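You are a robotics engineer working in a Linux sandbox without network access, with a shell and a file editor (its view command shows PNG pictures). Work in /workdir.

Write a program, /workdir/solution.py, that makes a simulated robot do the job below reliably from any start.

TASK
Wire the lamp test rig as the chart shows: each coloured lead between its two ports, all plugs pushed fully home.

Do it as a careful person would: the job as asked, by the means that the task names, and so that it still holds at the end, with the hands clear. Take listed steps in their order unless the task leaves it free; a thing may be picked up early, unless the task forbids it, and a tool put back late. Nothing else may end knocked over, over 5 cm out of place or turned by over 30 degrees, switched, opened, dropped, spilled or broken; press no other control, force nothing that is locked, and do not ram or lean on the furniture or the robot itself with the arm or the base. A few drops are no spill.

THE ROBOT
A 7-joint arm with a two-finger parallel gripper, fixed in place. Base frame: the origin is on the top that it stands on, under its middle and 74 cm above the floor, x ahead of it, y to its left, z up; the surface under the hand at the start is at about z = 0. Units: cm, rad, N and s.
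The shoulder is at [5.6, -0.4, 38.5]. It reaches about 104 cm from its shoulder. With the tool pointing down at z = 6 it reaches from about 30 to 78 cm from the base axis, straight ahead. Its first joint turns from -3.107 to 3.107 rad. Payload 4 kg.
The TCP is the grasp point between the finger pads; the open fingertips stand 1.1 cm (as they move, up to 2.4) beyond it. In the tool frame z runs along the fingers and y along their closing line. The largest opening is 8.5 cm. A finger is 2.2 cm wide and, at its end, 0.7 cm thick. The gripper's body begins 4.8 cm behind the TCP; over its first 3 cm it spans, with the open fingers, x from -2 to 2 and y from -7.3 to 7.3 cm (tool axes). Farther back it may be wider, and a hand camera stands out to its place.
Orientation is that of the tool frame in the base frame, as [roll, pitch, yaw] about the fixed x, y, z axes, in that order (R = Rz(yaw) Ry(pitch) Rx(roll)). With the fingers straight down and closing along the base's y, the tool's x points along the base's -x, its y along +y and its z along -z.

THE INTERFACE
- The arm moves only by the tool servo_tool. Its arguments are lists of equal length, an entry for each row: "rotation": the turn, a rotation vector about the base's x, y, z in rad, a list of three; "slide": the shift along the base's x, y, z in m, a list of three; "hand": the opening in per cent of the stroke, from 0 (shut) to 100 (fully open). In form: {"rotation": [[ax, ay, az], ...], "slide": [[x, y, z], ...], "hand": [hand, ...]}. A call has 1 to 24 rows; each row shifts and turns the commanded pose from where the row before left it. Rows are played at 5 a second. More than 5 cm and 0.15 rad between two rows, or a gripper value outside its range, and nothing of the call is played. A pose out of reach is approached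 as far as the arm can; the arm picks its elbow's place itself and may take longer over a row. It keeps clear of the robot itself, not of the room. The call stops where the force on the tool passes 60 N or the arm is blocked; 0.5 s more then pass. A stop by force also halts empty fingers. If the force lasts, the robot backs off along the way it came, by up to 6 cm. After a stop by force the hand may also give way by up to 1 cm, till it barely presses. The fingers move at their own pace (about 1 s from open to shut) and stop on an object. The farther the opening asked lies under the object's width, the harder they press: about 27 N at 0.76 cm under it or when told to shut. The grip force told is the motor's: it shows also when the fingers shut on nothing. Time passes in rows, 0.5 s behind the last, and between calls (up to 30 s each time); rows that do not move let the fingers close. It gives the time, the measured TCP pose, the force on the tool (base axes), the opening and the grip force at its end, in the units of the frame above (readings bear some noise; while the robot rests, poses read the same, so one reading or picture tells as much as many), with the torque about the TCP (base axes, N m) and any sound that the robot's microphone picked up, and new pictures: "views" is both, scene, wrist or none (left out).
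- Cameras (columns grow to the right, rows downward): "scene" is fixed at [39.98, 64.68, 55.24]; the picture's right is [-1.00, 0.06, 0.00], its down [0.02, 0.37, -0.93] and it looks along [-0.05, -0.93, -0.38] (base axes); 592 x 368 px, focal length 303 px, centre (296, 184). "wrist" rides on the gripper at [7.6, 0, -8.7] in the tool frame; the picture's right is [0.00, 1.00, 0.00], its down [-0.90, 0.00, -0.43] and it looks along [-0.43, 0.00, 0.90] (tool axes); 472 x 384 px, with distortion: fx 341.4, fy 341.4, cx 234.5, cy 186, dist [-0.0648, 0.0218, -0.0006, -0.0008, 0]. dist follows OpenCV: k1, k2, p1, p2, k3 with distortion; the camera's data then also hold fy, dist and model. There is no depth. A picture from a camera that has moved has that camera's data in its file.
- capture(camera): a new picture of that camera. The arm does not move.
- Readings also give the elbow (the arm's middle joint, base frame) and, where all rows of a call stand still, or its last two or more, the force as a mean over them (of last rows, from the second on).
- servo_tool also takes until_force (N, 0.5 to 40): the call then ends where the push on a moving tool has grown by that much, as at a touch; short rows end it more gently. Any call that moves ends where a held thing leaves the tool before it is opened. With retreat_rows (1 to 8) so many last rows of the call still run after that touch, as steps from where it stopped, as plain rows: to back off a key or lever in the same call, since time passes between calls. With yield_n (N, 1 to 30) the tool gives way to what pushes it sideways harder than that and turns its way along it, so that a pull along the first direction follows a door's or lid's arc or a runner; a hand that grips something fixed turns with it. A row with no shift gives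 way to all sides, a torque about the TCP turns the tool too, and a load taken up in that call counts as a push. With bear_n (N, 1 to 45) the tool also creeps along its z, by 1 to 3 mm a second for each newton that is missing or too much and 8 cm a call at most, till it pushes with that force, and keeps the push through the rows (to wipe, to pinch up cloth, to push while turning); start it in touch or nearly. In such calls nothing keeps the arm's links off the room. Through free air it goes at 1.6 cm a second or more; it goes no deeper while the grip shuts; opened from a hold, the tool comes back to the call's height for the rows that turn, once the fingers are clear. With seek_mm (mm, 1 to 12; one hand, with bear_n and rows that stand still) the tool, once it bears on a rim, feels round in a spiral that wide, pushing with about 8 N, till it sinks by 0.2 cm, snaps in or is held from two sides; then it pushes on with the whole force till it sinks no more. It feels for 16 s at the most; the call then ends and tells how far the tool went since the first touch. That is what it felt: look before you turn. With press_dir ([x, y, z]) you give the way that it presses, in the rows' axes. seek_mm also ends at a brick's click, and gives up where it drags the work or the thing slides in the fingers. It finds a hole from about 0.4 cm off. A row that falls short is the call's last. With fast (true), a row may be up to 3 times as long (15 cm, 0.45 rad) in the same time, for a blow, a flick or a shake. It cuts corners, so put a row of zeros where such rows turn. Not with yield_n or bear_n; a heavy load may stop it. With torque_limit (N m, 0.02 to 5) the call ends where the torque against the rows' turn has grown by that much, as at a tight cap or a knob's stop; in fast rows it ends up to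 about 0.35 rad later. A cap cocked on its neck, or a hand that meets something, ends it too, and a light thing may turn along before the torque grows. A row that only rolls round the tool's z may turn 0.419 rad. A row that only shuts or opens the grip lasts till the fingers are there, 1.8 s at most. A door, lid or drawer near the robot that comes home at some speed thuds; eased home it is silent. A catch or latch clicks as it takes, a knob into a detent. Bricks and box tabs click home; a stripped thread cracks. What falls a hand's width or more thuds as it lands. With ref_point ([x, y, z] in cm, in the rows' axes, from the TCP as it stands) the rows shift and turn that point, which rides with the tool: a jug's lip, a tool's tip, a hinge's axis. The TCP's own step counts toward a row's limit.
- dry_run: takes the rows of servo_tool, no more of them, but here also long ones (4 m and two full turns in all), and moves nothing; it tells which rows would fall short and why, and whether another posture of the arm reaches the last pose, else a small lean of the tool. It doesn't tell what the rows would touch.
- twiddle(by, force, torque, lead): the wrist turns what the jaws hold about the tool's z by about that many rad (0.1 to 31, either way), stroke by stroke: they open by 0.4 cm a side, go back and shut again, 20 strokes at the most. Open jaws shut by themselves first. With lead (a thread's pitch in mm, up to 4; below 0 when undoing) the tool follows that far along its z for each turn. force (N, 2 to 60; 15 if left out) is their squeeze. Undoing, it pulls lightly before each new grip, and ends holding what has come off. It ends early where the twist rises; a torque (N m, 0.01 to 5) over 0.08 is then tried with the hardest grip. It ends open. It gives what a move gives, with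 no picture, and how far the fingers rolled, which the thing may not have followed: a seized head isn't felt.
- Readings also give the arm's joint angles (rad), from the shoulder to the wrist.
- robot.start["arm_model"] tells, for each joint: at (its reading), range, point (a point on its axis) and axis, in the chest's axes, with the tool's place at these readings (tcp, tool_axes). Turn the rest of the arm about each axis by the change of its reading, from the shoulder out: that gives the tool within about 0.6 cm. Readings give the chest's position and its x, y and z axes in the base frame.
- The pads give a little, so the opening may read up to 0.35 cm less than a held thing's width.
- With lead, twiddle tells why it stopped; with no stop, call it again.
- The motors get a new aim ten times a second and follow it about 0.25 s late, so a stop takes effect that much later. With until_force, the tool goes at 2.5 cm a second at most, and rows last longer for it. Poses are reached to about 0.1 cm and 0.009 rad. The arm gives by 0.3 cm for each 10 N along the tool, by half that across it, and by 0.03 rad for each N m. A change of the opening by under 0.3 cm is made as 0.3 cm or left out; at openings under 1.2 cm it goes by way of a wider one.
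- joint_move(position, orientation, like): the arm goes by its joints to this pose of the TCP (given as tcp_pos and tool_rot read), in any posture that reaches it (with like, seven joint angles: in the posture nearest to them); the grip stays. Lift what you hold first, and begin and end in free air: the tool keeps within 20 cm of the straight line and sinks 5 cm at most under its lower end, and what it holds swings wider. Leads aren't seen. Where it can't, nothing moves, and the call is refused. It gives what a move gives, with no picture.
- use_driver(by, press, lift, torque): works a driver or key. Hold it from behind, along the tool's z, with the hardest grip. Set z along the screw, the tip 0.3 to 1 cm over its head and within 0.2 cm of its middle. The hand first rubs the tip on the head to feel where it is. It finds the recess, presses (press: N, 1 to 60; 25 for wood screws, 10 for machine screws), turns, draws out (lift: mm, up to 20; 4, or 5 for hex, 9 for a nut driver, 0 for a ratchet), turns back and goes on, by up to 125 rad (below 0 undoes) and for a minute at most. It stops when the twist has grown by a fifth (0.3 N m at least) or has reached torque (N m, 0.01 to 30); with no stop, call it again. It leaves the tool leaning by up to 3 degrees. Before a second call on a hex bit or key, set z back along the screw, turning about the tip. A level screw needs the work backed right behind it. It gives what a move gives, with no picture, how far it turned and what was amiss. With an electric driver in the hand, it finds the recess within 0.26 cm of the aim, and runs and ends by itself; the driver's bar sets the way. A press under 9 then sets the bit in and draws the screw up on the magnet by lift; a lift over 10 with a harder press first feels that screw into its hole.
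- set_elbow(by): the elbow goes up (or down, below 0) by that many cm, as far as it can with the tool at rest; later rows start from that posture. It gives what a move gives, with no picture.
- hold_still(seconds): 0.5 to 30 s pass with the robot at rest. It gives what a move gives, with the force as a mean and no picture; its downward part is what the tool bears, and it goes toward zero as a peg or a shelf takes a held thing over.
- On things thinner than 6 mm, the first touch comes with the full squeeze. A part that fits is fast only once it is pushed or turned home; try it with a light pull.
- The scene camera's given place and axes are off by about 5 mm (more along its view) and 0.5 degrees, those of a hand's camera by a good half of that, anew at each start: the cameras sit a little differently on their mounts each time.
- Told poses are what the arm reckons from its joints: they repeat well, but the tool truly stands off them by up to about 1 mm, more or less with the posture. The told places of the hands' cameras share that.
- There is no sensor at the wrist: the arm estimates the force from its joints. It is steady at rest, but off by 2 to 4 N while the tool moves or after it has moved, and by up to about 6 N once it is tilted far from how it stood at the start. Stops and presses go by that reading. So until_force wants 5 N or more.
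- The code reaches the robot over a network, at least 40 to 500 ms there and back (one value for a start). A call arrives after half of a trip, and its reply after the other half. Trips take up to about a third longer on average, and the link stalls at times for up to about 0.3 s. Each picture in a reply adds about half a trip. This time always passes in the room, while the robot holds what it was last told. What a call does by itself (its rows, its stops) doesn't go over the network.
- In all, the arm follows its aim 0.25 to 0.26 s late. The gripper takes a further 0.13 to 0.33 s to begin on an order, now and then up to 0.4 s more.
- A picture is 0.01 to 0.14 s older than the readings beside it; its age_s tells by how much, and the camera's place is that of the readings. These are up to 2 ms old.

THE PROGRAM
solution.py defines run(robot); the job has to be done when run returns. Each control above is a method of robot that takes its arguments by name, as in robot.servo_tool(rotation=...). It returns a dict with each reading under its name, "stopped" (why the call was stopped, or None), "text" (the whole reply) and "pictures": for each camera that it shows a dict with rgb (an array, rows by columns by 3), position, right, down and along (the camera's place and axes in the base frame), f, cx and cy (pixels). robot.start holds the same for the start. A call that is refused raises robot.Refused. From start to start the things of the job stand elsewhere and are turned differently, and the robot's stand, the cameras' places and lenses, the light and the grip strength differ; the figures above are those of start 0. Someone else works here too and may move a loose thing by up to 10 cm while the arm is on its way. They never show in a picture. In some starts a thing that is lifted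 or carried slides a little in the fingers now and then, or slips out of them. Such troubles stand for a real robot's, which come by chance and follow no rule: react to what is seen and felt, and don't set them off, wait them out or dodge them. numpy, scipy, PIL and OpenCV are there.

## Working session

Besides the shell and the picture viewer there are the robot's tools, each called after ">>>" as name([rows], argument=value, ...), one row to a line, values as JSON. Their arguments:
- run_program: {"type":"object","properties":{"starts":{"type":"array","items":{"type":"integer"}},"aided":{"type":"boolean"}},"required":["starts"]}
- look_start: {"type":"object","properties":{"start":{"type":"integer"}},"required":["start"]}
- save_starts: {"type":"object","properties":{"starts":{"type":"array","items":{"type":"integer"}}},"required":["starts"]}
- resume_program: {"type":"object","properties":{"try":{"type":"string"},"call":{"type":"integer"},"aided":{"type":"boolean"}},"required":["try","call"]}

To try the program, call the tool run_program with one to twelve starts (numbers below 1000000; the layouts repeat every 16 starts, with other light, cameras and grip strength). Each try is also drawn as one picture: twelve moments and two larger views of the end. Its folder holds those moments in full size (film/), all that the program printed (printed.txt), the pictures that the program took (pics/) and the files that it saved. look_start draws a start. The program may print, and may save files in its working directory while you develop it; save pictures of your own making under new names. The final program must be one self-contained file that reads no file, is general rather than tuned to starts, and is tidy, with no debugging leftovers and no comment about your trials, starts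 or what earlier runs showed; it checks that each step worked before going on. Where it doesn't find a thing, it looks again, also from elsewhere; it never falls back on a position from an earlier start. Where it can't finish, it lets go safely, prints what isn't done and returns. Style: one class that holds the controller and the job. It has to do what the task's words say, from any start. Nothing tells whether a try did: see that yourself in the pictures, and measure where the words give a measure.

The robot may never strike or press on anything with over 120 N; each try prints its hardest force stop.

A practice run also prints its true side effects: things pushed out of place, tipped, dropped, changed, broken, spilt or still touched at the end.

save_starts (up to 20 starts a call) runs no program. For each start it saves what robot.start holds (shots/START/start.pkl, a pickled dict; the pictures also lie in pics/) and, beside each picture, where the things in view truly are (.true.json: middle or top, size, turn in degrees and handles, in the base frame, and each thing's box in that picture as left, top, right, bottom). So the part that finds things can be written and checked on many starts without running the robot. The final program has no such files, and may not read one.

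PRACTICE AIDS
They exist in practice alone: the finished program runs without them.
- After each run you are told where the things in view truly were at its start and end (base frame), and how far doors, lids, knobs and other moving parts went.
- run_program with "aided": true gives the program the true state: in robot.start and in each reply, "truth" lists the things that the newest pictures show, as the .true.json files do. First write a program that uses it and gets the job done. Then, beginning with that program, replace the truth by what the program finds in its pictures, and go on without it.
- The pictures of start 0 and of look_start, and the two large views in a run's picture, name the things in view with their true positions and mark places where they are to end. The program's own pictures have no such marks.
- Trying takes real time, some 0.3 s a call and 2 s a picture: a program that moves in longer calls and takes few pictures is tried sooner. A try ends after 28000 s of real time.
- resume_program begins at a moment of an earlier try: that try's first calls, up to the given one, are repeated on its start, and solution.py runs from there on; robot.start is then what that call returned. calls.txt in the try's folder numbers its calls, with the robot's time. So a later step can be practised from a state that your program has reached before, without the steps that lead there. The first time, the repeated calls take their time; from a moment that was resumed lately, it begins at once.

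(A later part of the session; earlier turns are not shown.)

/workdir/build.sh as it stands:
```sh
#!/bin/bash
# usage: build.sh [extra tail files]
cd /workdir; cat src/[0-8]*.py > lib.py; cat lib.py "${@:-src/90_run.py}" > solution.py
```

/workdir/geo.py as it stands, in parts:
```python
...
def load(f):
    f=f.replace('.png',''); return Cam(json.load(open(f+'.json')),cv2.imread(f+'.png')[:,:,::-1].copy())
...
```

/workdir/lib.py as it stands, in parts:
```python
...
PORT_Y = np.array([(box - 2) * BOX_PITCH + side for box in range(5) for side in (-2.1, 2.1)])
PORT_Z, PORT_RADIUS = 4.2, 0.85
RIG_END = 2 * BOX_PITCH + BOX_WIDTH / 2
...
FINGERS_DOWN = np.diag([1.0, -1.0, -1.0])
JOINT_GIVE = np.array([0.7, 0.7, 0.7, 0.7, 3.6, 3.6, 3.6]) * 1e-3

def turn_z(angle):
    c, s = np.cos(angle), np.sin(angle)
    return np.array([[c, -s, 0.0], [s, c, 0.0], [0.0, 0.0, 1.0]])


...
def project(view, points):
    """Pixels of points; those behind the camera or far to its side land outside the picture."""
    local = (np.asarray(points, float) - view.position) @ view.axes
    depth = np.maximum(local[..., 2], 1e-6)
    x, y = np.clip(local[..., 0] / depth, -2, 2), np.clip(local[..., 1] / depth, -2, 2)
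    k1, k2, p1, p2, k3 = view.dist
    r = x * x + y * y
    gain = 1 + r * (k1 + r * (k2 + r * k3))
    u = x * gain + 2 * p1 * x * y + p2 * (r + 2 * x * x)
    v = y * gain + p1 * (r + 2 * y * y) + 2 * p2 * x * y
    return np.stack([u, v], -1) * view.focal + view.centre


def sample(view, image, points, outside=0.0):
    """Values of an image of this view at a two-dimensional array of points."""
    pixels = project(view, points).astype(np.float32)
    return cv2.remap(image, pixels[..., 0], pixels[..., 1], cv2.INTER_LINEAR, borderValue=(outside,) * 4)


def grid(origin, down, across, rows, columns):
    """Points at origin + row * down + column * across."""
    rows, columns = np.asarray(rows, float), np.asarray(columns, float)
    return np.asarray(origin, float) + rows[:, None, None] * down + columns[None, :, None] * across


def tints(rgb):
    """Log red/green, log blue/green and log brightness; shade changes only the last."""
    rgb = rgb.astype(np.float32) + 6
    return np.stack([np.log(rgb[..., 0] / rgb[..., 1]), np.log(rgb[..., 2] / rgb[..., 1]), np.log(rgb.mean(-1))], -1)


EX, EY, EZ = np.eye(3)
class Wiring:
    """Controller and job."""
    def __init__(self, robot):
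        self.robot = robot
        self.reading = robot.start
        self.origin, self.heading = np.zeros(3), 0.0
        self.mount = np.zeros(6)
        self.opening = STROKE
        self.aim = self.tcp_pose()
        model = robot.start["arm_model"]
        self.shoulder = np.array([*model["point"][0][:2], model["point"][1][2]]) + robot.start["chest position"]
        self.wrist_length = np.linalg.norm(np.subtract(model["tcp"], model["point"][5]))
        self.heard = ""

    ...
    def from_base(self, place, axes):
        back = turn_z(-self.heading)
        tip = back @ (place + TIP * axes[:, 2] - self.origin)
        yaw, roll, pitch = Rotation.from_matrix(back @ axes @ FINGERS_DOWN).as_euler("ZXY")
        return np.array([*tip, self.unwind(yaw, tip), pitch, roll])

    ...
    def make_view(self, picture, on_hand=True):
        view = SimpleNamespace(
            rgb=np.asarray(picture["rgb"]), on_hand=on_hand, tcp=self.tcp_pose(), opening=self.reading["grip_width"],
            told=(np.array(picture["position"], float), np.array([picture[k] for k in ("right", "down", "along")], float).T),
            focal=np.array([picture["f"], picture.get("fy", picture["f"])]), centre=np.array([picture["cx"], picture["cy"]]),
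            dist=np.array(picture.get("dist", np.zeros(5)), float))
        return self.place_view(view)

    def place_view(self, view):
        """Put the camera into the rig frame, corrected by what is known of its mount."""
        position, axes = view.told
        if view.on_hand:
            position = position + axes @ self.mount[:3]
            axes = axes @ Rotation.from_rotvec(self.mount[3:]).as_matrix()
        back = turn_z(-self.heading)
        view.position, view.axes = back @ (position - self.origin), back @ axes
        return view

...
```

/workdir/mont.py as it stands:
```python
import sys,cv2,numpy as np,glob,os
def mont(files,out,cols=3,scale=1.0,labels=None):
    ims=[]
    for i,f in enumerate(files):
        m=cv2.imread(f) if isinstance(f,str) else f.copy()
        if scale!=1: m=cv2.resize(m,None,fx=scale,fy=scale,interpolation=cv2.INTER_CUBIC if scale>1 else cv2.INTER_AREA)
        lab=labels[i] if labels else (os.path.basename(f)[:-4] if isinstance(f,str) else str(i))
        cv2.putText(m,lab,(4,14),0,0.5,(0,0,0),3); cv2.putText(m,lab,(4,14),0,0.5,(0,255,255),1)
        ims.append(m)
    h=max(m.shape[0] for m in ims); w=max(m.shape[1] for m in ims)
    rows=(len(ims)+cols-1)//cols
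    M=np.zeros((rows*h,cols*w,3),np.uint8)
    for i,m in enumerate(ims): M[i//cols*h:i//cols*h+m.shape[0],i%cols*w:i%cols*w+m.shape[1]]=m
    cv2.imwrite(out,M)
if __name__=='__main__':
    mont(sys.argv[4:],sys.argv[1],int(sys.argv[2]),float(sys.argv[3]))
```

>>> run_program(starts=[16,20,23,28,31,24], aided=true)

```text
start 16: the program ran to its end; ended at 40 s after 13 calls; force stops 0; side effects: none; picture: runs/015_start16/film.png
truly, at the start (base frame, cm): red test lead middle [59.0, -14.2, 0.3]; red banana plug middle [59.0, -32.4, 0.7], turned 12.0 degrees; red banana plug middle [59.0, 3.9, 0.7], turned 6.0 degrees; yellow test lead middle [51.0, -17.0, 0.3]; yellow banana plug middle [51.4, -35.2, 0.7], turned -169.0 degrees; yellow banana plug middle [50.5, 1.1, 0.7], turned -32.0 degrees; green test lead middle [66.1, -13.1, 0.3]; green banana plug middle [66.5, -31.2, 0.7], turned -21.0 degrees; green banana plug middle [65.7, 5.0, 0.7], turned -51.0 degrees; blue test lead middle [55.4, -16.8, 0.3]; blue banana plug middle [55.6, -34.9, 0.7], turned -168.0 degrees; blue banana plug middle [55.3, 1.3, 0.7], turned -170.0 degrees; black test lead middle [64.0, -19.9, 0.3]; black banana plug middle [63.9, -38.0, 0.7], turned -23.0 degrees; black banana plug middle [64.1, -1.7, 0.7], turned -52.0 degrees; wiring chart middle [24.9, -17.9, 15.4], turned 95.0 degrees
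truly, at the end (base frame, cm): red test lead middle [59.0, -14.2, 0.3]; red banana plug middle [59.0, -32.4, 0.7], turned 12.0 degrees; red banana plug middle [59.0, 3.9, 0.7], turned 6.0 degrees; yellow test lead middle [51.0, -17.0, 0.3]; yellow banana plug middle [51.4, -35.2, 0.7], turned -169.0 degrees; green test lead middle [66.1, -13.1, 0.3]; green banana plug middle [66.5, -31.2, 0.7], turned -21.0 degrees; green banana plug middle [65.7, 5.0, 0.7], turned -51.0 degrees; blue test lead middle [55.4, -16.8, 0.3]; blue banana plug middle [55.6, -34.9, 0.7], turned -168.0 degrees; black test lead middle [64.0, -19.9, 0.3]; black banana plug middle [63.9, -38.0, 0.7], turned -23.0 degrees; black banana plug middle [64.1, -1.7, 0.7], turned -52.0 degrees; flux tin middle [54.4, -47.0, 1.3], turned 90.0 degrees; copper wire reel middle [63.0, -45.4, 1.6], turned 90.0 degrees; label feeder middle [37.9, -52.5, 3.8], turned 90.0 degrees
0.7550330758094788 0.857710063457489

start 20: the program ran to its end; ended at 36 s after 13 calls; force stops 0; side effects: none; picture: runs/015_start20/film.png
truly, at the start (base frame, cm): red test lead middle [54.6, 30.8, 0.4]; red banana plug middle [58.5, 13.2, 0.7], turned 33.0 degrees; red banana plug middle [54.0, 48.9, 0.7], turned -166.0 degrees; yellow test lead middle [47.9, 31.3, 0.4]; yellow banana plug middle [53.8, 14.5, 1.0], turned -14.0 degrees; yellow banana plug middle [46.4, 49.3, 0.7], turned -174.0 degrees; green test lead middle [62.1, 29.8, 0.3]; green banana plug middle [61.5, 11.6, 0.7], turned -26.0 degrees; green banana plug middle [62.6, 47.9, 0.7], turned -49.0 degrees; blue test lead middle [48.9, 23.7, 0.3]; blue banana plug middle [46.4, 5.8, 0.7], turned -167.0 degrees; blue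 banana plug middle [51.5, 41.7, 0.7], turned -154.0 degrees; black test lead middle [55.2, 23.9, 0.3]; black banana plug middle [52.9, 5.9, 0.7], turned -29.0 degrees; black banana plug middle [57.7, 41.9, 0.7], turned -32.0 degrees; wiring chart middle [20.1, 31.8, 15.4], turned 82.0 degrees
truly, at the end (base frame, cm): red test lead middle [54.6, 30.8, 0.4]; red banana plug middle [58.5, 13.2, 0.7], turned 33.0 degrees; red banana plug middle [54.0, 48.9, 0.7], turned -166.0 degrees; yellow test lead middle [47.9, 31.3, 0.4]; yellow banana plug middle [53.8, 14.5, 1.0], turned -14.0 degrees; yellow banana plug middle [46.4, 49.3, 0.7], turned -174.0 degrees; green test lead middle [62.1, 29.8, 0.3]; green banana plug middle [61.5, 11.6, 0.7], turned -26.0 degrees; green banana plug middle [62.6, 47.9, 0.7], turned -49.0 degrees; blue test lead middle [48.9, 23.7, 0.3]; blue banana plug middle [46.4, 5.8, 0.7], turned -167.0 degrees; blue banana plug middle [51.5, 41.7, 0.7], turned -154.0 degrees; black test lead middle [55.2, 23.9, 0.3]; black banana plug middle [52.9, 5.9, 0.7], turned -29.0 degrees; black banana plug middle [57.7, 41.9, 0.7], turned -32.0 degrees; flux tin middle [49.4, -2.0, 1.3], turned 90.0 degrees
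0.8159342408180237 0.8397513031959534

start 23: the program ran to its end; ended at 35 s after 13 calls; force stops 0; side effects: none; picture: runs/015_start23/film.png
truly, at the start (base frame, cm): red test lead middle [14.2, 59.0, 0.3]; red banana plug middle [32.3, 59.0, 0.7], turned 102.0 degrees; red banana plug middle [-3.9, 59.0, 0.7], turned 96.0 degrees; yellow test lead middle [19.3, 51.2, 0.3]; yellow banana plug middle [37.4, 50.3, 0.7], turned -83.0 degrees; yellow banana plug middle [1.2, 52.1, 0.7], turned 54.0 degrees; green test lead middle [13.0, 65.9, 0.3]; green banana plug middle [31.1, 66.1, 0.7], turned 68.0 degrees; green banana plug middle [-5.2, 65.7, 0.7], turned 39.0 degrees; blue test lead middle [13.9, 55.1, 0.3]; blue banana plug middle [32.0, 55.1, 0.7], turned -79.0 degrees; blue banana plug middle [-4.3, 55.2, 0.7], turned -80.0 degrees; black test lead middle [17.7, 62.1, 0.3]; black banana plug middle [35.9, 62.1, 0.7], turned 65.0 degrees; black banana plug middle [-0.5, 62.1, 0.7], turned 37.0 degrees; wiring chart middle [18.0, 30.3, 15.4], turned 180.0 degrees
truly, at the end (base frame, cm): red test lead middle [14.2, 59.0, 0.3]; red banana plug middle [32.3, 59.0, 0.7], turned 102.0 degrees; red banana plug middle [-3.9, 59.0, 0.7], turned 96.0 degrees; yellow test lead middle [19.3, 51.2, 0.3]; yellow banana plug middle [37.4, 50.3, 0.7], turned -83.0 degrees; yellow banana plug middle [1.2, 52.1, 0.7], turned 54.0 degrees; green test lead middle [13.0, 65.9, 0.3]; green banana plug middle [31.1, 66.1, 0.7], turned 68.0 degrees; green banana plug middle [-5.2, 65.7, 0.7], turned 39.0 degrees; blue test lead middle [13.9, 55.1, 0.3]; blue banana plug middle [32.0, 55.1, 0.7], turned -79.0 degrees; blue banana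 plug middle [-4.3, 55.2, 0.7], turned -80.0 degrees; black test lead middle [17.7, 62.1, 0.3]; black banana plug middle [35.9, 62.1, 0.7], turned 65.0 degrees; black banana plug middle [-0.5, 62.1, 0.7], turned 37.0 degrees; flux tin middle [47.0, 54.4, 1.3], turned -180.0 degrees
0.7867909669876099 0.8418850302696228
c0 [11.99  0.   23.6   0.    0.2   0.  ] [-0.03  0.1   0.02 -0.   -0.    0.  ] 70.1 None 16.7

start 28: the program ran to its end; ended at 36 s after 13 calls; force stops 0; side effects: none; picture: runs/015_start28/film.png
truly, at the start (base frame, cm): red test lead middle [43.4, 32.8, 0.3]; red banana plug middle [56.3, 20.0, 0.7], turned 45.0 degrees; red banana plug middle [30.5, 45.5, 0.7], turned 44.0 degrees; yellow test lead middle [39.6, 26.8, 0.3]; yellow banana plug middle [52.0, 13.5, 0.7], turned -128.0 degrees; yellow banana plug middle [27.2, 40.0, 0.7], turned 10.0 degrees; green test lead middle [50.6, 36.8, 0.3]; green banana plug middle [62.8, 23.4, 0.7], turned 20.0 degrees; green banana plug middle [38.3, 50.2, 0.7], turned -9.0 degrees; blue test lead middle [46.9, 25.4, 0.3]; blue banana plug middle [60.1, 13.0, 0.7], turned -122.0 degrees; blue banana plug middle [33.7, 37.9, 0.7], turned -123.0 degrees; black test lead middle [50.7, 30.0, 0.3]; black banana plug middle [63.2, 16.9, 0.7], turned 21.0 degrees; black banana plug middle [38.2, 43.2, 0.7], turned -8.0 degrees; wiring chart middle [25.9, 5.9, 15.4], turned 134.0 degrees
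truly, at the end (base frame, cm): red test lead middle [43.4, 32.8, 0.3]; red banana plug middle [56.3, 20.0, 0.7], turned 45.0 degrees; red banana plug middle [30.5, 45.5, 0.7], turned 44.0 degrees; yellow test lead middle [39.6, 26.8, 0.3]; yellow banana plug middle [52.0, 13.5, 0.7], turned -128.0 degrees; yellow banana plug middle [27.2, 40.0, 0.7], turned 10.0 degrees; green test lead middle [50.6, 36.8, 0.3]; green banana plug middle [62.8, 23.4, 0.7], turned 20.0 degrees; green banana plug middle [38.3, 50.2, 0.7], turned -9.0 degrees; blue test lead middle [46.9, 25.4, 0.3]; blue banana plug middle [60.1, 13.0, 0.7], turned -122.0 degrees; blue banana plug middle [33.7, 37.9, 0.7], turned -123.0 degrees; black test lead middle [50.7, 30.0, 0.3]; black banana plug middle [63.2, 16.9, 0.7], turned 21.0 degrees; black banana plug middle [38.2, 43.2, 0.7], turned -8.0 degrees; flux tin middle [64.6, 5.2, 1.3], turned 135.0 degrees
0.8173340559005737 0.7797379493713379

start 31: the program ran to its end; ended at 35 s after 13 calls; force stops 0; side effects: none; picture: runs/015_start31/film.png
truly, at the start (base frame, cm): red test lead middle [18.0, 45.1, 0.3]; red banana plug middle [30.4, 31.9, 0.7], turned -5.0 degrees; red banana plug middle [4.9, 57.7, 0.7], turned 17.0 degrees; yellow test lead middle [12.6, 53.6, 0.3]; yellow banana plug middle [25.9, 41.2, 0.7], turned -105.0 degrees; yellow banana plug middle [-0.8, 65.7, 0.7], turned 44.0 degrees; green test lead middle [24.3, 62.9, 0.3]; green banana plug middle [36.5, 49.5, 0.7], turned 20.0 degrees; green banana plug middle [12.0, 76.2, 0.7], turned -9.0 degrees; blue test lead middle [15.3, 58.8, 0.3]; blue banana plug middle [27.8, 45.8, 0.7], turned -125.0 degrees; blue banana plug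 middle [2.7, 71.9, 0.7], turned -126.0 degrees; black test lead middle [21.9, 58.3, 0.3]; black banana plug middle [34.7, 45.4, 0.7], turned 22.0 degrees; black banana plug middle [9.1, 71.1, 0.7], turned -7.0 degrees; wiring chart middle [-9.9, 36.2, 15.4], turned 137.0 degrees
truly, at the end (base frame, cm): red test lead middle [18.0, 45.1, 0.3]; red banana plug middle [30.4, 31.9, 0.7], turned -5.0 degrees; red banana plug middle [4.9, 57.7, 0.7], turned 17.0 degrees; yellow test lead middle [12.6, 53.6, 0.3]; yellow banana plug middle [25.9, 41.2, 0.7], turned -105.0 degrees; yellow banana plug middle [-0.8, 65.7, 0.7], turned 44.0 degrees; green test lead middle [24.3, 62.9, 0.3]; green banana plug middle [36.5, 49.5, 0.7], turned 20.0 degrees; green banana plug middle [12.0, 76.2, 0.7], turned -9.0 degrees; blue test lead middle [15.3, 58.8, 0.3]; blue banana plug middle [27.8, 45.8, 0.7], turned -125.0 degrees; blue banana plug middle [2.7, 71.9, 0.7], turned -126.0 degrees; black test lead middle [21.9, 58.3, 0.3]; black banana plug middle [34.7, 45.4, 0.7], turned 22.0 degrees; black banana plug middle [9.1, 71.1, 0.7], turned -7.0 degrees; flux tin middle [36.3, 33.5, 1.3], turned 135.0 degrees
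0.7461864948272705 0.8228417038917542

start 24: the program ran to its end; ended at 31 s after 13 calls; force stops 0; side effects: none; picture: runs/015_start24/film.png
truly, at the start (base frame, cm): red test lead middle [15.7, 60.8, 0.3]; red banana plug middle [28.6, 48.1, 0.7], turned 45.0 degrees; red banana plug middle [2.9, 73.6, 0.7], turned 44.0 degrees; yellow test lead middle [14.1, 52.3, 0.3]; yellow banana plug middle [27.0, 39.5, 0.7], turned -126.0 degrees; yellow banana plug middle [1.3, 65.1, 0.7], turned 12.0 degrees; green test lead middle [21.2, 66.6, 0.3]; green banana plug middle [34.0, 53.7, 0.7], turned 22.0 degrees; green banana plug middle [8.5, 79.6, 0.7], turned -7.0 degrees; blue test lead middle [19.5, 55.2, 0.3]; blue banana plug middle [32.4, 42.4, 0.7], turned -115.0 degrees; blue banana plug middle [6.6, 68.0, 0.7], turned -124.0 degrees; black test lead middle [19.6, 62.2, 0.3]; black banana plug middle [32.6, 49.6, 0.7], turned 23.0 degrees; black banana plug middle [6.6, 74.9, 0.7], turned -6.0 degrees; wiring chart middle [-8.4, 36.2, 15.4], turned 139.0 degrees
truly, at the end (base frame, cm): red test lead middle [15.7, 60.8, 0.3]; red banana plug middle [28.6, 48.1, 0.7], turned 45.0 degrees; red banana plug middle [2.9, 73.6, 0.7], turned 44.0 degrees; yellow test lead middle [14.1, 52.3, 0.3]; yellow banana plug middle [27.0, 39.5, 0.7], turned -126.0 degrees; yellow banana plug middle [1.3, 65.1, 0.7], turned 12.0 degrees; green test lead middle [21.2, 66.6, 0.3]; green banana plug middle [34.0, 53.7, 0.7], turned 22.0 degrees; green banana plug middle [8.5, 79.6, 0.7], turned -7.0 degrees; blue test lead middle [19.5, 55.2, 0.3]; blue banana plug middle [32.4, 42.4, 0.7], turned -115.0 degrees; blue banana plug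 middle [6.6, 68.0, 0.7], turned -124.0 degrees; black test lead middle [19.6, 62.2, 0.3]; black banana plug middle [32.6, 49.6, 0.7], turned 23.0 degrees; black banana plug middle [6.6, 74.9, 0.7], turned -6.0 degrees; flux tin middle [36.3, 33.5, 1.3], turned 135.0 degrees
0.8560761213302612 0.8529965877532959
```

```bash
cd /workdir && cat > data.py <<'E'
import pickle,glob,numpy as np,cv2
from types import SimpleNamespace
from mont import mont
np.set_printoptions(precision=2,suppress=True,linewidth=180)
def sets(W):
    for f in sorted(glob.glob('runs/01[45]_*/data.pkl')):
        d=pickle.load(open(f,'rb')); w=W(SimpleNamespace(start=d['start'])); w.origin,w.heading=d['origin'],d['heading']
        yield f.split('/')[1],w,{v.tag:w.place_view(v) for v in d['V']}
def bgr(x): return np.ascontiguousarray(x[...,::-1])
E
python3 - <<'E'
import sys; sys.path.insert(0,'/workdir')
from lib import *; from data import *
ims=[]
for n,w,V in sets(Wiring):
    if n.endswith('start1'): continue
    ims+=[bgr(V[t].rgb) for t in ('chart','survey','c3','l1')]
mont(ims,'v/a.png',4,0.8)
E
```

```text
(no output)
```

View /workdir/v/a.png

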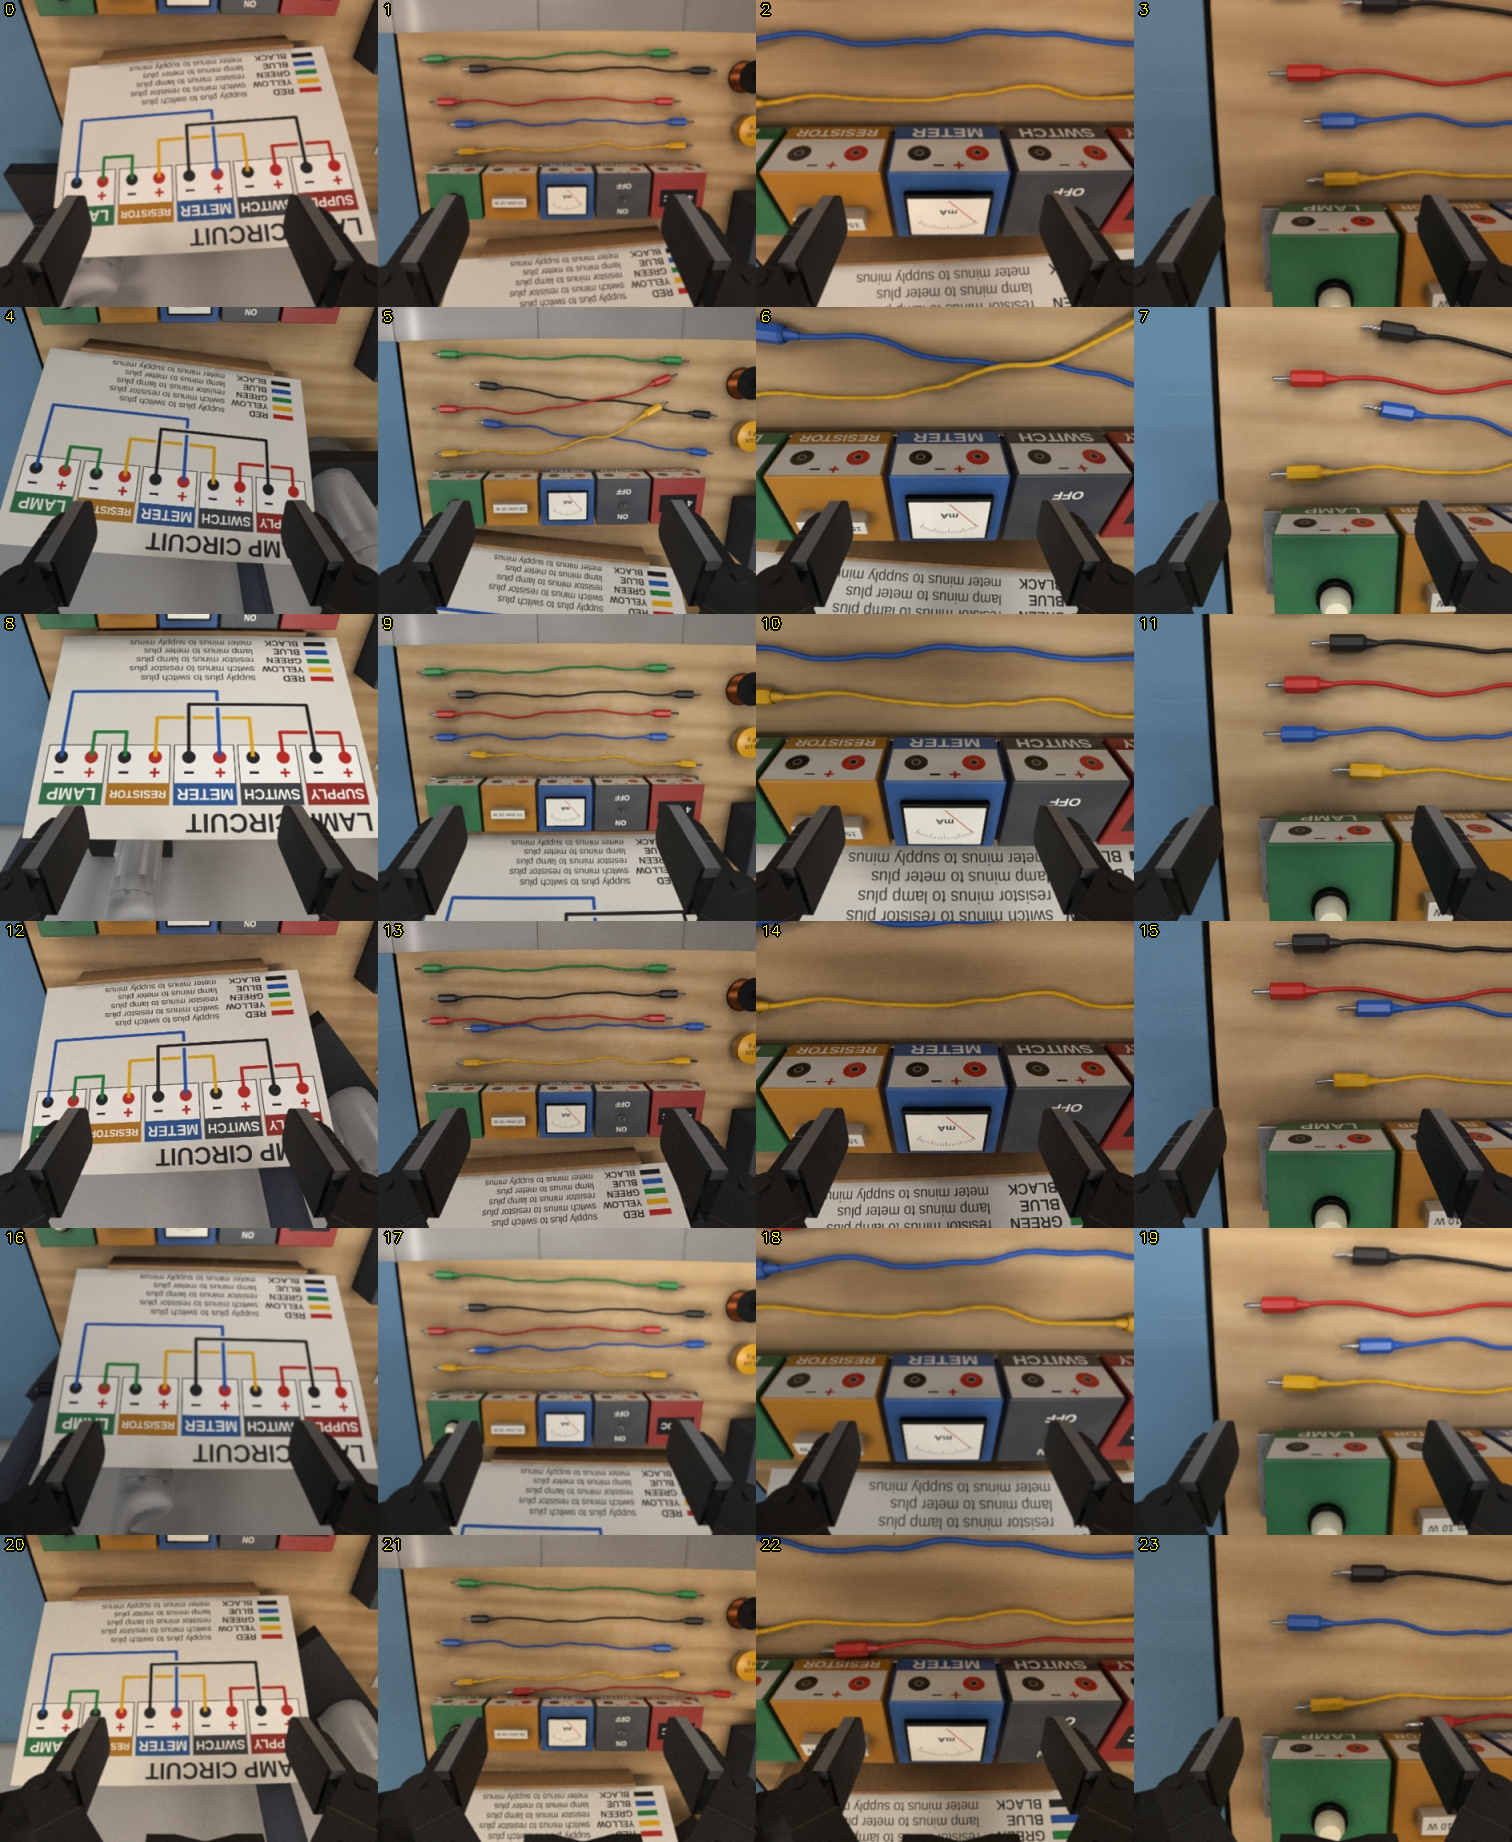

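```bash
cd /workdir && python3 - <<'E'
import sys; sys.path.insert(0,'/workdir')
from lib import *; from data import *
for i in range(48):
    st=pickle.load(open(f'shots/{i}/start.pkl','rb')); w=Wiring(SimpleNamespace(start=st)); v=w.make_view(st['pictures']['wrist'])
    p,R=v.tcp
    print(i,R.T@(v.told[0]-p),np.degrees(Rotation.from_matrix(R.T@v.told[1]).as_euler('zyx')).round(1),v.focal,v.centre,v.rgb.shape[:2],end='\n' if i%2 else ' | ')
E
```

```text
0 [ 7.72  0.08 -8.8 ] [ 90.  -25.4  -0. ] [341.4 341.4] [234.5 186. ] (384, 472) | 1 [ 7.69 -0.09 -8.75] [ 90.1 -25.5  -0. ] [341.4 341.4] [234.5 186. ] (384, 472)
2 [ 7.66  0.11 -8.74] [ 90.  -25.5  -0.1] [341.4 341.4] [234.5 186. ] (384, 472) | 3 [ 7.66  0.11 -8.74] [ 89.9 -25.5  -0. ] [341.4 341.4] [234.5 186. ] (384, 472)
4 [ 7.75  0.03 -8.77] [ 90.1 -25.5   0. ] [341.4 341.4] [234.5 186. ] (384, 472) | 5 [ 7.66  0.14 -8.77] [ 90.  -25.5   0.1] [341.4 341.4] [234.5 186. ] (384, 472)
6 [ 7.66  0.06 -8.72] [ 90.  -25.4   0. ] [341.4 341.4] [234.5 186. ] (384, 472) | 7 [ 7.75 -0.03 -8.74] [ 90.  -25.5  -0. ] [341.4 341.4] [234.5 186. ] (384, 472)
8 [ 7.71 -0.05 -8.76] [ 90.1 -25.6   0. ] [341.4 341.4] [234.5 186. ] (384, 472) | 9 [ 7.61 -0.11 -8.75] [ 90.  -25.5  -0.1] [341.4 341.4] [234.5 186. ] (384, 472)
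10 [ 7.6   0.12 -8.77] [ 89.9 -25.5  -0.1] [341.4 341.4] [234.5 186. ] (384, 472) | 11 [ 7.65 -0.06 -8.74] [ 90.1 -25.5   0. ] [341.4 341.4] [234.5 186. ] (384, 472)
12 [ 7.56 -0.04 -8.75] [ 90.1 -25.4   0. ] [341.4 341.4] [234.5 186. ] (384, 472) | 13 [ 7.74  0.   -8.76] [ 90.1 -25.4   0. ] [341.4 341.4] [234.5 186. ] (384, 472)
14 [ 7.64 -0.15 -8.79] [ 89.9 -25.5   0.1] [341.4 341.4] [234.5 186. ] (384, 472) | 15 [ 7.52  0.01 -8.77] [ 90.  -25.4   0.1] [341.4 341.4] [234.5 186. ] (384, 472)
16 [ 7.64 -0.1  -8.76] [ 90.  -25.5  -0. ] [341.4 341.4] [234.5 186. ] (384, 472) | 17 [ 7.56  0.05 -8.75] [ 90.  -25.6  -0. ] [341.4 341.4] [234.5 186. ] (384, 472)
18 [ 7.67 -0.09 -8.75] [ 90.  -25.4   0.1] [341.4 341.4] [234.5 186. ] (384, 472) | 19 [ 7.64  0.11 -8.76] [ 89.9 -25.6  -0.2] [341.4 341.4] [234.5 186. ] (384, 472)
20 [ 7.55  0.04 -8.75] [ 90.  -25.4   0. ] [341.4 341.4] [234.5 186. ] (384, 472) | 21 [ 7.52  0.12 -8.77] [ 90.1 -25.4   0.1] [341.4 341.4] [234.5 186. ] (384, 472)
22 [ 7.7  -0.08 -8.74] [ 90.  -25.4  -0. ] [341.4 341.4] [234.5 186. ] (384, 472) | 23 [ 7.51 -0.01 -8.79] [ 90.1 -25.6   0. ] [341.4 341.4] [234.5 186. ] (384, 472)
24 [ 7.56  0.07 -8.73] [ 90.  -25.5   0.1] [341.4 341.4] [234.5 186. ] (384, 472) | 25 [ 7.55  0.05 -8.78] [ 90.  -25.5  -0. ] [341.4 341.4] [234.5 186. ] (384, 472)
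26 [ 7.71 -0.1  -8.74] [ 89.9 -25.5  -0.1] [341.4 341.4] [234.5 186. ] (384, 472) | 27 [ 7.73 -0.1  -8.74] [ 90.1 -25.5   0. ] [341.4 341.4] [234.5 186. ] (384, 472)
28 [ 7.57  0.02 -8.74] [ 90.  -25.5  -0. ] [341.4 341.4] [234.5 186. ] (384, 472) | 29 [ 7.68 -0.05 -8.73] [ 90.1 -25.4   0.1] [341.4 341.4] [234.5 186. ] (384, 472)
30 [ 7.56  0.11 -8.75] [ 90.1 -25.5  -0. ] [341.4 341.4] [234.5 186. ] (384, 472) | 31 [ 7.74 -0.   -8.78] [ 90.1 -25.6  -0.1] [341.4 341.4] [234.5 186. ] (384, 472)
32 [ 7.73 -0.08 -8.79] [ 90.  -25.6  -0. ] [341.4 341.4] [234.5 186. ] (384, 472) | 33 [ 7.72  0.01 -8.75] [ 90.  -25.5  -0. ] [341.4 341.4] [234.5 186. ] (384, 472)
34 [ 7.57 -0.03 -8.75] [ 90.  -25.6   0.1] [341.4 341.4] [234.5 186. ] (384, 472) | 35 [ 7.66  0.09 -8.75] [ 90.1 -25.5  -0.1] [341.4 341.4] [234.5 186. ] (384, 472)
36 [ 7.64  0.09 -8.76] [ 90.  -25.5   0.1] [341.4 341.4] [234.5 186. ] (384, 472) | 37 [ 7.74  0.06 -8.78] [ 89.9 -25.6  -0.2] [341.4 341.4] [234.5 186. ] (384, 472)
38 [ 7.66 -0.08 -8.72] [ 89.9 -25.5  -0.1] [341.4 341.4] [234.5 186. ] (384, 472) | 39 [ 7.57 -0.02 -8.73] [ 90.  -25.5   0.1] [341.4 341.4] [234.5 186. ] (384, 472)
40 [ 7.65 -0.06 -8.75] [ 89.9 -25.5   0. ] [341.4 341.4] [234.5 186. ] (384, 472) | 41 [ 7.53  0.02 -8.75] [ 90.  -25.5  -0. ] [341.4 341.4] [234.5 186. ] (384, 472)
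42 [ 7.75  0.03 -8.79] [ 90.  -25.4  -0.1] [341.4 341.4] [234.5 186. ] (384, 472) | 43 [ 7.71 -0.02 -8.72] [ 89.9 -25.4  -0. ] [341.4 341.4] [234.5 186. ] (384, 472)
44 [ 7.6   0.07 -8.73] [ 89.9 -25.5  -0.1] [341.4 341.4] [234.5 186. ] (384, 472) | 45 [ 7.65 -0.07 -8.73] [ 90.  -25.4  -0. ] [341.4 341.4] [234.5 186. ] (384, 472)
46 [ 7.75 -0.02 -8.76] [ 89.9 -25.4   0. ] [341.4 341.4] [234.5 186. ] (384, 472) | 47 [ 7.52 -0.07 -8.75] [ 90.  -25.4   0. ] [341.4 341.4] [234.5 186. ] (384, 472)
```

```bash
cd /workdir && for s in 16 31; do ls runs/015_start$s/pics | head -4; cat runs/015_start$s/pics/006_wrist.json; echo; done; python3 - <<'E'
import sys; sys.path.insert(0,'/workdir')
from lib import *; from data import *
ims=[]
for i in range(48):
    st=pickle.load(open(f'shots/{i}/start.pkl','rb')); ims.append(bgr(st['pictures']['wrist']['rgb'][190:]))
mont(ims,'v/a.png',6,0.55)
for n,w,V in sets(Wiring): print(n,V['c3'].focal,V['c3'].opening,V['c3'].centre,V['c3'].position)
E
```

```text
000_scene.json
000_scene.png
000_wrist.json
000_wrist.png
{"position": [62.21, -15.75, 46.01], "right": [-0.0015, -1.0, -0.0004], "down": [-0.9712, 0.0014, 0.238], "along": [-0.238, 0.0008, -0.9712], "f": 341.4, "cx": 234.5, "cy": 186.0, "fy": 341.4, "dist": [-0.0648, 0.0218, -0.0006, -0.0008, 0], "model": "radial", "age_s": 0.013}
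000_scene.json
000_scene.png
000_wrist.json
000_wrist.png
{"position": [20.23, 61.03, 45.94], "right": [0.71, -0.7042, -0.0001], "down": [-0.6834, -0.6892, 0.2407], "along": [-0.1696, -0.1709, -0.9705], "f": 341.4, "cx": 234.5, "cy": 186.0, "fy": 341.4, "dist": [-0.0648, 0.0218, -0.0006, -0.0008, 0], "model": "radial", "age_s": 0.051}
014_start1 [341.4 341.4] 8.52 [234.5 186. ] [10.26  0.07 20.21]
015_start16 [341.4 341.4] 8.53 [234.5 186. ] [12.84 -0.01 19.67]
015_start20 [341.4 341.4] 8.5 [234.5 186. ] [12.84  0.16 19.61]
015_start23 [341.4 341.4] 8.53 [234.5 186. ] [12.86 -0.08 19.7 ]
015_start24 [341.4 341.4] 8.51 [234.5 186. ] [12.82 -0.08 19.61]
015_start28 [341.4 341.4] 8.51 [234.5 186. ] [12.91  0.01 19.53]
015_start31 [341.4 341.4] 8.52 [234.5 186. ] [12.67  0.2  19.54]
```

View /workdir/v/a.png

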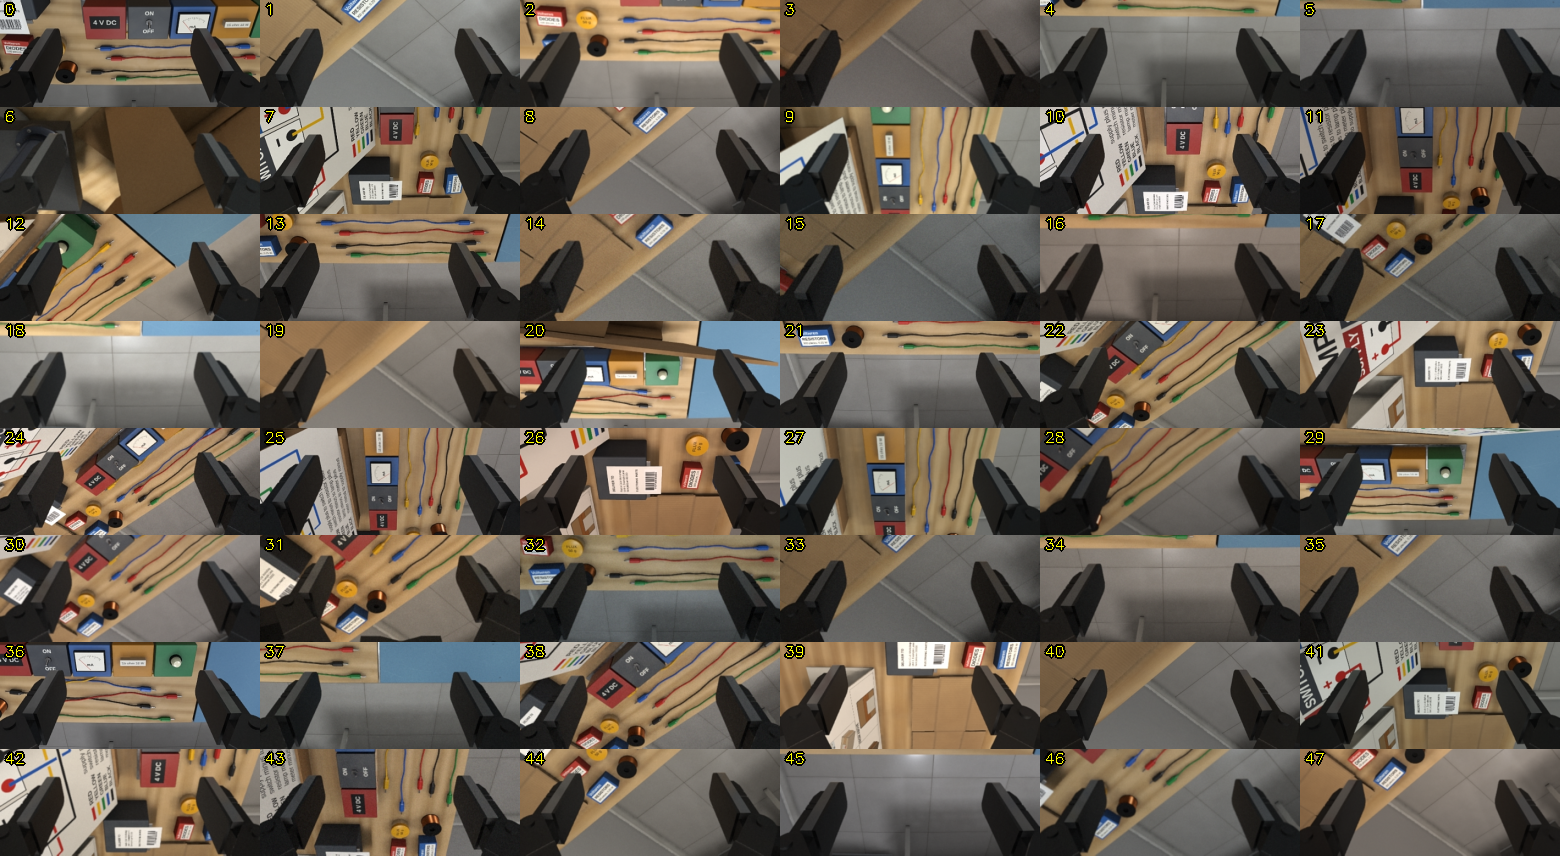

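```bash
cd /workdir && cat > src/25_ports.py <<'E'

    def find_ports(self, view, reach):
        """Pixels of the ports that show clearly within reach of where they are expected, by port number."""
        cell, found = 0.06, {}
        rows, columns = np.arange(-reach - 1.5, reach + 1.5, cell), np.arange(-RIG_END - 3, RIG_END + 3, cell)
        panel = grid(PORT_Z * EZ, EZ, EY, rows, columns)
        shade = sample(view, np.log(view.rgb[..., 1].astype(np.float32) + 20), panel, outside=4.5)
        shade += np.random.default_rng(0).normal(0, 0.02, shade.shape).astype(np.float32)
        radius = np.hypot(*np.mgrid[-20:21, -20:21]) * cell
        disc = cv2.GaussianBlur(np.float32(radius > PORT_RADIUS), (0, 0), 1.5)
        ring = np.float32((radius > 0.45) & (radius < 1.2))
        match = np.pad(np.nan_to_num(cv2.matchTemplate(shade, disc, cv2.TM_CCOEFF_NORMED, mask=ring)), 20)
        for port, y in enumerate(PORT_Y):
            near = (abs(rows) < reach)[:, None] & (abs(columns - y) < min(reach, 2.0))
            row, column = np.unravel_index(np.argmax(match * near), match.shape)
            patch = match[row - 1:row + 2, column - 1:column + 2]
            if patch.size == 9 and patch.max() == match[row, column] > 0.75:
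                point = panel[row, column] + cell * (vertex(patch[:, 1]) * EZ + vertex(patch[1]) * EY)
                outline = project(view, point + PORT_RADIUS * np.array([EY, -EY, EZ, -EZ]))
                if np.all((outline > 2) & (outline < np.array(view.rgb.shape[1::-1]) - 3)):
                    found[port] = project(view, point)
        return found

    def fit_rig(self, sightings):
        """Fit the rig's place and the hand camera's mount to the ports seen; gives the typical miss in pixels."""
        def misses(values):
            self.origin, self.heading, self.mount = np.array([*values[:2], 0]), values[2], values[3:]
            errors = [project(self.place_view(view), [0, PORT_Y[port], PORT_Z]) - pixel for view, port, pixel in sightings]
            return np.concatenate([np.ravel(errors) / 0.4, self.mount / MOUNT_DOUBT])

        start = np.array([*self.origin[:2], self.heading, *self.mount])
        best = least_squares(misses, start, x_scale=[1, 1, 0.05, *MOUNT_DOUBT], loss="soft_l1")
        return 0.4 * np.median(abs(misses(best.x)[:2 * len(sightings)]))
E
python3 - <<'E'
p='/workdir/src/00_head.py'; s=open(p).read()
s=s.replace('''JOINT_GIVE =''','''MOUNT_DOUBT = np.array([0.4, 0.4, 0.6, 0.01, 0.01, 0.01, 0.01])
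JOINT_GIVE =''')
s=s.replace('''def tints(''','''def vertex(values):
    """Where the parabola through three values peaks, from the middle one."""
    return 0.5 * (values[0] - values[2]) / min(values[0] - 2 * values[1] + values[2], -1e-9)


def tints(''')
open(p,'w').write(s)
p='/workdir/src/10_motion.py'; s=open(p).read()
s=s.replace('self.mount = np.zeros(6)','self.mount = np.zeros(7)').replace('Rotation.from_rotvec(self.mount[3:])','Rotation.from_rotvec(self.mount[3:6])')
s=s.replace('''        back = turn_z(-self.heading)
        view.position''','''        view.zoom = 1 + self.mount[6] * view.on_hand
        back = turn_z(-self.heading)
        view.position''')
open(p,'w').write(s)
p='/workdir/src/00_head.py'; s=open(p).read()
s=s.replace("* view.focal + view.centre","* view.focal * view.zoom + view.centre")
open(p,'w').write(s)
E
./build.sh src/dev_collect.py; cat > t_ports.py <<'E'
from lib import *; from data import *
import time
for n,w,V in sets(Wiring):
    S=[]; t=time.time(); s=''
    for tag in ['c0','c3','c2','c4','c1','c5']:
        v=w.place_view(V[tag]); f=w.find_ports(v,2.0 if len(S)<12 else 1.0); S+=[(v,p,x) for p,x in f.items()]
        e=w.fit_rig(S); s+=f' {tag}:{"".join(map(str,f))} {e:.2f}'
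    print(n,s); 
    R=np.array([project(v,[0,PORT_Y[p],PORT_Z])-x for v,p,x in S])
    print('   ',w.origin[:2],f'{np.degrees(w.heading):.2f}',w.mount[:3],np.degrees(w.mount[3:6]),f'zoom {w.mount[6]:.4f}','rms',R.std(0),'max',abs(R).max(0),f'{time.time()-t:.1f}s')
    print('   ',np.array([np.mean([r[0] for r,(v,p,x) in zip(R,S) if p==k]) for k in range(10)]))
E
python3 t_ports.py
```

```text
014_start1  c0:0123456789 0.02 c3:234567 0.04 c2:01234 0.04 c4:56789 0.04 c1:01234 0.04 c5:56789 0.06
    [10.16 51.28] 45.08 [ 0.05 -0.12  0.43] [-0.38  0.    0.07] zoom 0.0012 rms [0.12 0.08] max [0.26 0.23] 0.5s
    [ 0.1   0.16 -0.06 -0.1  -0.07 -0.07 -0.01 -0.    0.09  0.09]
015_start16  c0:0123456789 0.03 c3:234567 0.03 c2:01234 0.03 c4:56789 0.03 c1:012345 0.04 c5:456789 0.09
    [ 48.5  -16.11] 0.01 [-0.08 -0.15  0.49] [-0.34  0.46  0.11] zoom -0.0000 rms [0.09 0.19] max [0.26 0.48] 0.5s
    [ 0.01  0.03 -0.07 -0.01 -0.01  0.    0.04  0.01  0.01  0.03]
015_start20  c0:0123456789 0.03 c3:234567 0.04 c2:01234 0.05 c4:56789 0.07 c1:012345 0.07 c5:456789 0.10
    [43.52 29.08] 0.06 [-0.13 -0.06 -0.09] [ 0.13  0.41 -0.14] zoom 0.0003 rms [0.19 0.15] max [0.39 0.64] 0.5s
    [ 0.1   0.09  0.01  0.05  0.07 -0.08 -0.05 -0.05 -0.04 -0.08]
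015_start23  c0:0123456789 0.03 c3:234567 0.02 c2:01234 0.04 c4:56789 0.05 c1:012345 0.05 c5:456789 0.07
    [16.24 48.52] 90.02 [0.23 0.01 0.23] [-0.01  0.19 -0.15] zoom 0.0003 rms [0.11 0.1 ] max [0.27 0.28] 0.5s
    [-0.07 -0.02 -0.02  0.02  0.01  0.02  0.01 -0.   -0.02  0.06]
015_start24  c0:0123456789 0.05 c3:234567 0.04 c2:01234 0.05 c4:56789 0.09 c1:012345 0.08 c5:456789 0.09
    [10.37 51.33] 45.01 [-0.03  0.19  0.28] [-0.02  0.28 -0.26] zoom 0.0009 rms [0.13 0.2 ] max [0.33 0.48] 0.5s
    [-0.07 -0.14 -0.02  0.   -0.01  0.05  0.04  0.09 -0.04  0.06]
015_start28  c0:0123456789 0.02 c3:234567 0.02 c2:01234 0.05 c4:56789 0.07 c1:012345 0.07 c5:456789 0.07
    [38.68 22.99] 44.92 [-0.37 -0.11 -0.13] [-0.22 -0.11  0.21] zoom 0.0001 rms [0.1  0.11] max [0.29 0.25] 0.5s
    [-0.12  0.01 -0.01  0.07  0.05  0.04  0.04  0.01 -0.02 -0.15]
015_start31  c0:0123456789 0.02 c3:234567 0.03 c2:01234 0.04 c4:56789 0.04 c1:012345 0.06 c5:456789 0.07
    [10.16 51.35] 45.01 [-0.4   0.21 -0.77] [-0.36 -0.22 -0.07] zoom 0.0023 rms [0.12 0.1 ] max [0.43 0.29] 0.5s
    [ 0.05 -0.06 -0.04 -0.04 -0.03  0.05  0.07  0.04 -0.05  0.  ]
```

```bash
cd /workdir && python3 - <<'E'
p='/workdir/src/00_head.py'; s=open(p).read()
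s=s.replace("* view.focal * view.zoom + view.centre","* view.focal + view.centre").replace("0.01, 0.01, 0.01, 0.01]","0.01, 0.01, 0.01]")
open(p,'w').write(s)
p='/workdir/src/10_motion.py'; s=open(p).read()
s=s.replace('self.mount = np.zeros(7)','self.mount = np.zeros(6)').replace('self.mount[3:6]','self.mount[3:]').replace("        view.zoom = 1 + self.mount[6] * view.on_hand\n","")
open(p,'w').write(s)
E
./build.sh src/dev_collect.py; cat >> data.py <<'E'
def cal(w,V):
    S=[]
    for tag in ['c0','c3','c2','c4','c1','c5']:
        v=w.place_view(V[tag]); f=w.find_ports(v,2.0 if len(S)<12 else 1.0); S+=[(v,p,x) for p,x in f.items()]; w.fit_rig(S)
    for v in V.values(): w.place_view(v)
def true_plugs(w,V):
    out={}
    for v in V.values():
        T=v.truth['things'] if isinstance(v.truth,dict) else v.truth
        for t in T:
            if 'banana' in t['name']:
                p=turn_z(-w.heading)@(np.array(t['centre'])-w.origin); out[(t['name'].split()[0],p[1]>0)]=p
    return out
from lib import turn_z
E
python3 - <<'E'
import sys; sys.path.insert(0,'/workdir')
from lib import *; from data import *
for n,w,V in sets(Wiring):
    cal(w,V); P=true_plugs(w,V)
    print(n,'white',np.median(tints(V['chart'].rgb)[120:200,150:350].reshape(-1,3),0))
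    for tag in ['survey','l1']:
        v=V[tag]; T=tints(v.rgb)
        wood=np.median(sample(v,T,grid([0,0,0],EX,EY,np.arange(2,14,.3),np.arange(12,22,.3))).reshape(-1,3),0)
        s=f'  wood{wood}'
        for c in ['red','yellow','green','blue','black']:
            p=P[(c,True)]; x=sample(v,T,grid(p,EX,EY,np.arange(-.4,.41,.1),np.arange(-.8,.8,.1)),np.nan).reshape(-1,3)
            s+=f' {c[:3]}{np.median(x,0)-wood}'
        print(s)
E
```

```text
014_start1 white [ 0.   -0.05  5.35]
  wood[ 0.16 -0.28  4.79] red[ 0.56  0.23 -0.11] yel[ 0.06 -0.64  0.08] gre[-0.73 -0.12 -0.11] blu[-0.56  0.8  -0.22] bla[-0.17  0.27 -0.51]
  wood[ 0.15 -0.27  4.85] red[ 0.77  0.21 -0.22] yel[ 0.08 -0.88 -0.04] gre[nan nan nan] blu[-0.38  0.62  0.11] bla[-0.17  0.27 -0.78]
015_start16 white [ 0.09 -0.1   5.28]
  wood[ 0.25 -0.33  4.81] red[ 0.55  0.23 -0.1 ] yel[ 0.08 -0.72 -0.02] gre[-0.67 -0.11 -0.17] blu[-0.46  0.74 -0.21] bla[-0.17  0.26 -0.58]
  wood[ 0.25 -0.33  4.83] red[ 0.78  0.2  -0.19] yel[ 0.1  -0.99 -0.28] gre[nan nan nan] blu[-0.49  0.77 -0.16] bla[nan nan nan]
015_start20 white [ 0.03 -0.05  5.19]
  wood[ 0.19 -0.28  4.85] red[ 0.57  0.23 -0.06] yel[ 0.06 -0.59  0.05] gre[-0.72 -0.15 -0.21] blu[-0.49  0.76 -0.23] bla[-0.15  0.26 -0.56]
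  wood[ 0.18 -0.27  4.99] red[ 0.72  0.21 -0.18] yel[ 0.1  -1.05 -0.17] gre[nan nan nan] blu[-0.37  0.63  0.08] bla[-0.17  0.26 -0.76]
015_start23 white [ 0.03 -0.05  5.36]
  wood[ 0.18 -0.27  4.76] red[ 0.61  0.23 -0.05] yel[ 0.07 -0.84  0.1 ] gre[-0.68 -0.11 -0.12] blu[-0.44  0.72 -0.06] bla[-0.16  0.26 -0.35]
  wood[ 0.18 -0.27  4.83] red[ 0.76  0.21 -0.15] yel[ 0.08 -0.7   0.06] gre[nan nan nan] blu[-0.55  0.79 -0.14] bla[-0.16  0.25 -0.68]
015_start24 white [ 0.05 -0.06  5.28]
  wood[ 0.21 -0.29  4.73] red[ 0.59  0.23 -0.07] yel[ 0.06 -0.72  0.07] gre[-0.71 -0.12 -0.21] blu[-0.46  0.74 -0.16] bla[-0.17  0.27 -0.27]
  wood[ 0.2  -0.29  4.82] red[ 0.76  0.2  -0.19] yel[ 0.1 -1.1 -0.1] gre[nan nan nan] blu[-0.41  0.68  0.04] bla[-0.16  0.28 -1.22]
015_start28 white [ 0.04 -0.06  5.23]
  wood[ 0.2  -0.28  4.82] red[ 0.5   0.22 -0.08] yel[ 0.06 -0.58  0.06] gre[-0.65 -0.12 -0.09] blu[-0.49  0.75 -0.21] bla[-0.16  0.25 -0.49]
  wood[ 0.19 -0.28  4.99] red[ 0.7   0.22 -0.26] yel[ 0.08 -0.89 -0.03] gre[nan nan nan] blu[-0.41  0.66  0.07] bla[-0.16  0.27 -0.77]
015_start31 white [ 0.08 -0.12  5.26]
  wood[ 0.23 -0.35  4.78] red[ 0.88  0.18 -0.42] yel[ 0.08 -0.68  0.01] gre[-0.72 -0.15 -0.24] blu[-0.4   0.7  -0.13] bla[-0.16  0.26 -0.6 ]
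  wood[ 0.23 -0.35  4.79] red[-0.14  0.24 -0.55] yel[ 0.11 -1.03 -0.28] gre[nan nan nan] blu[-0.54  0.81 -0.2 ] bla[-0.16  0.27 -0.71]
```

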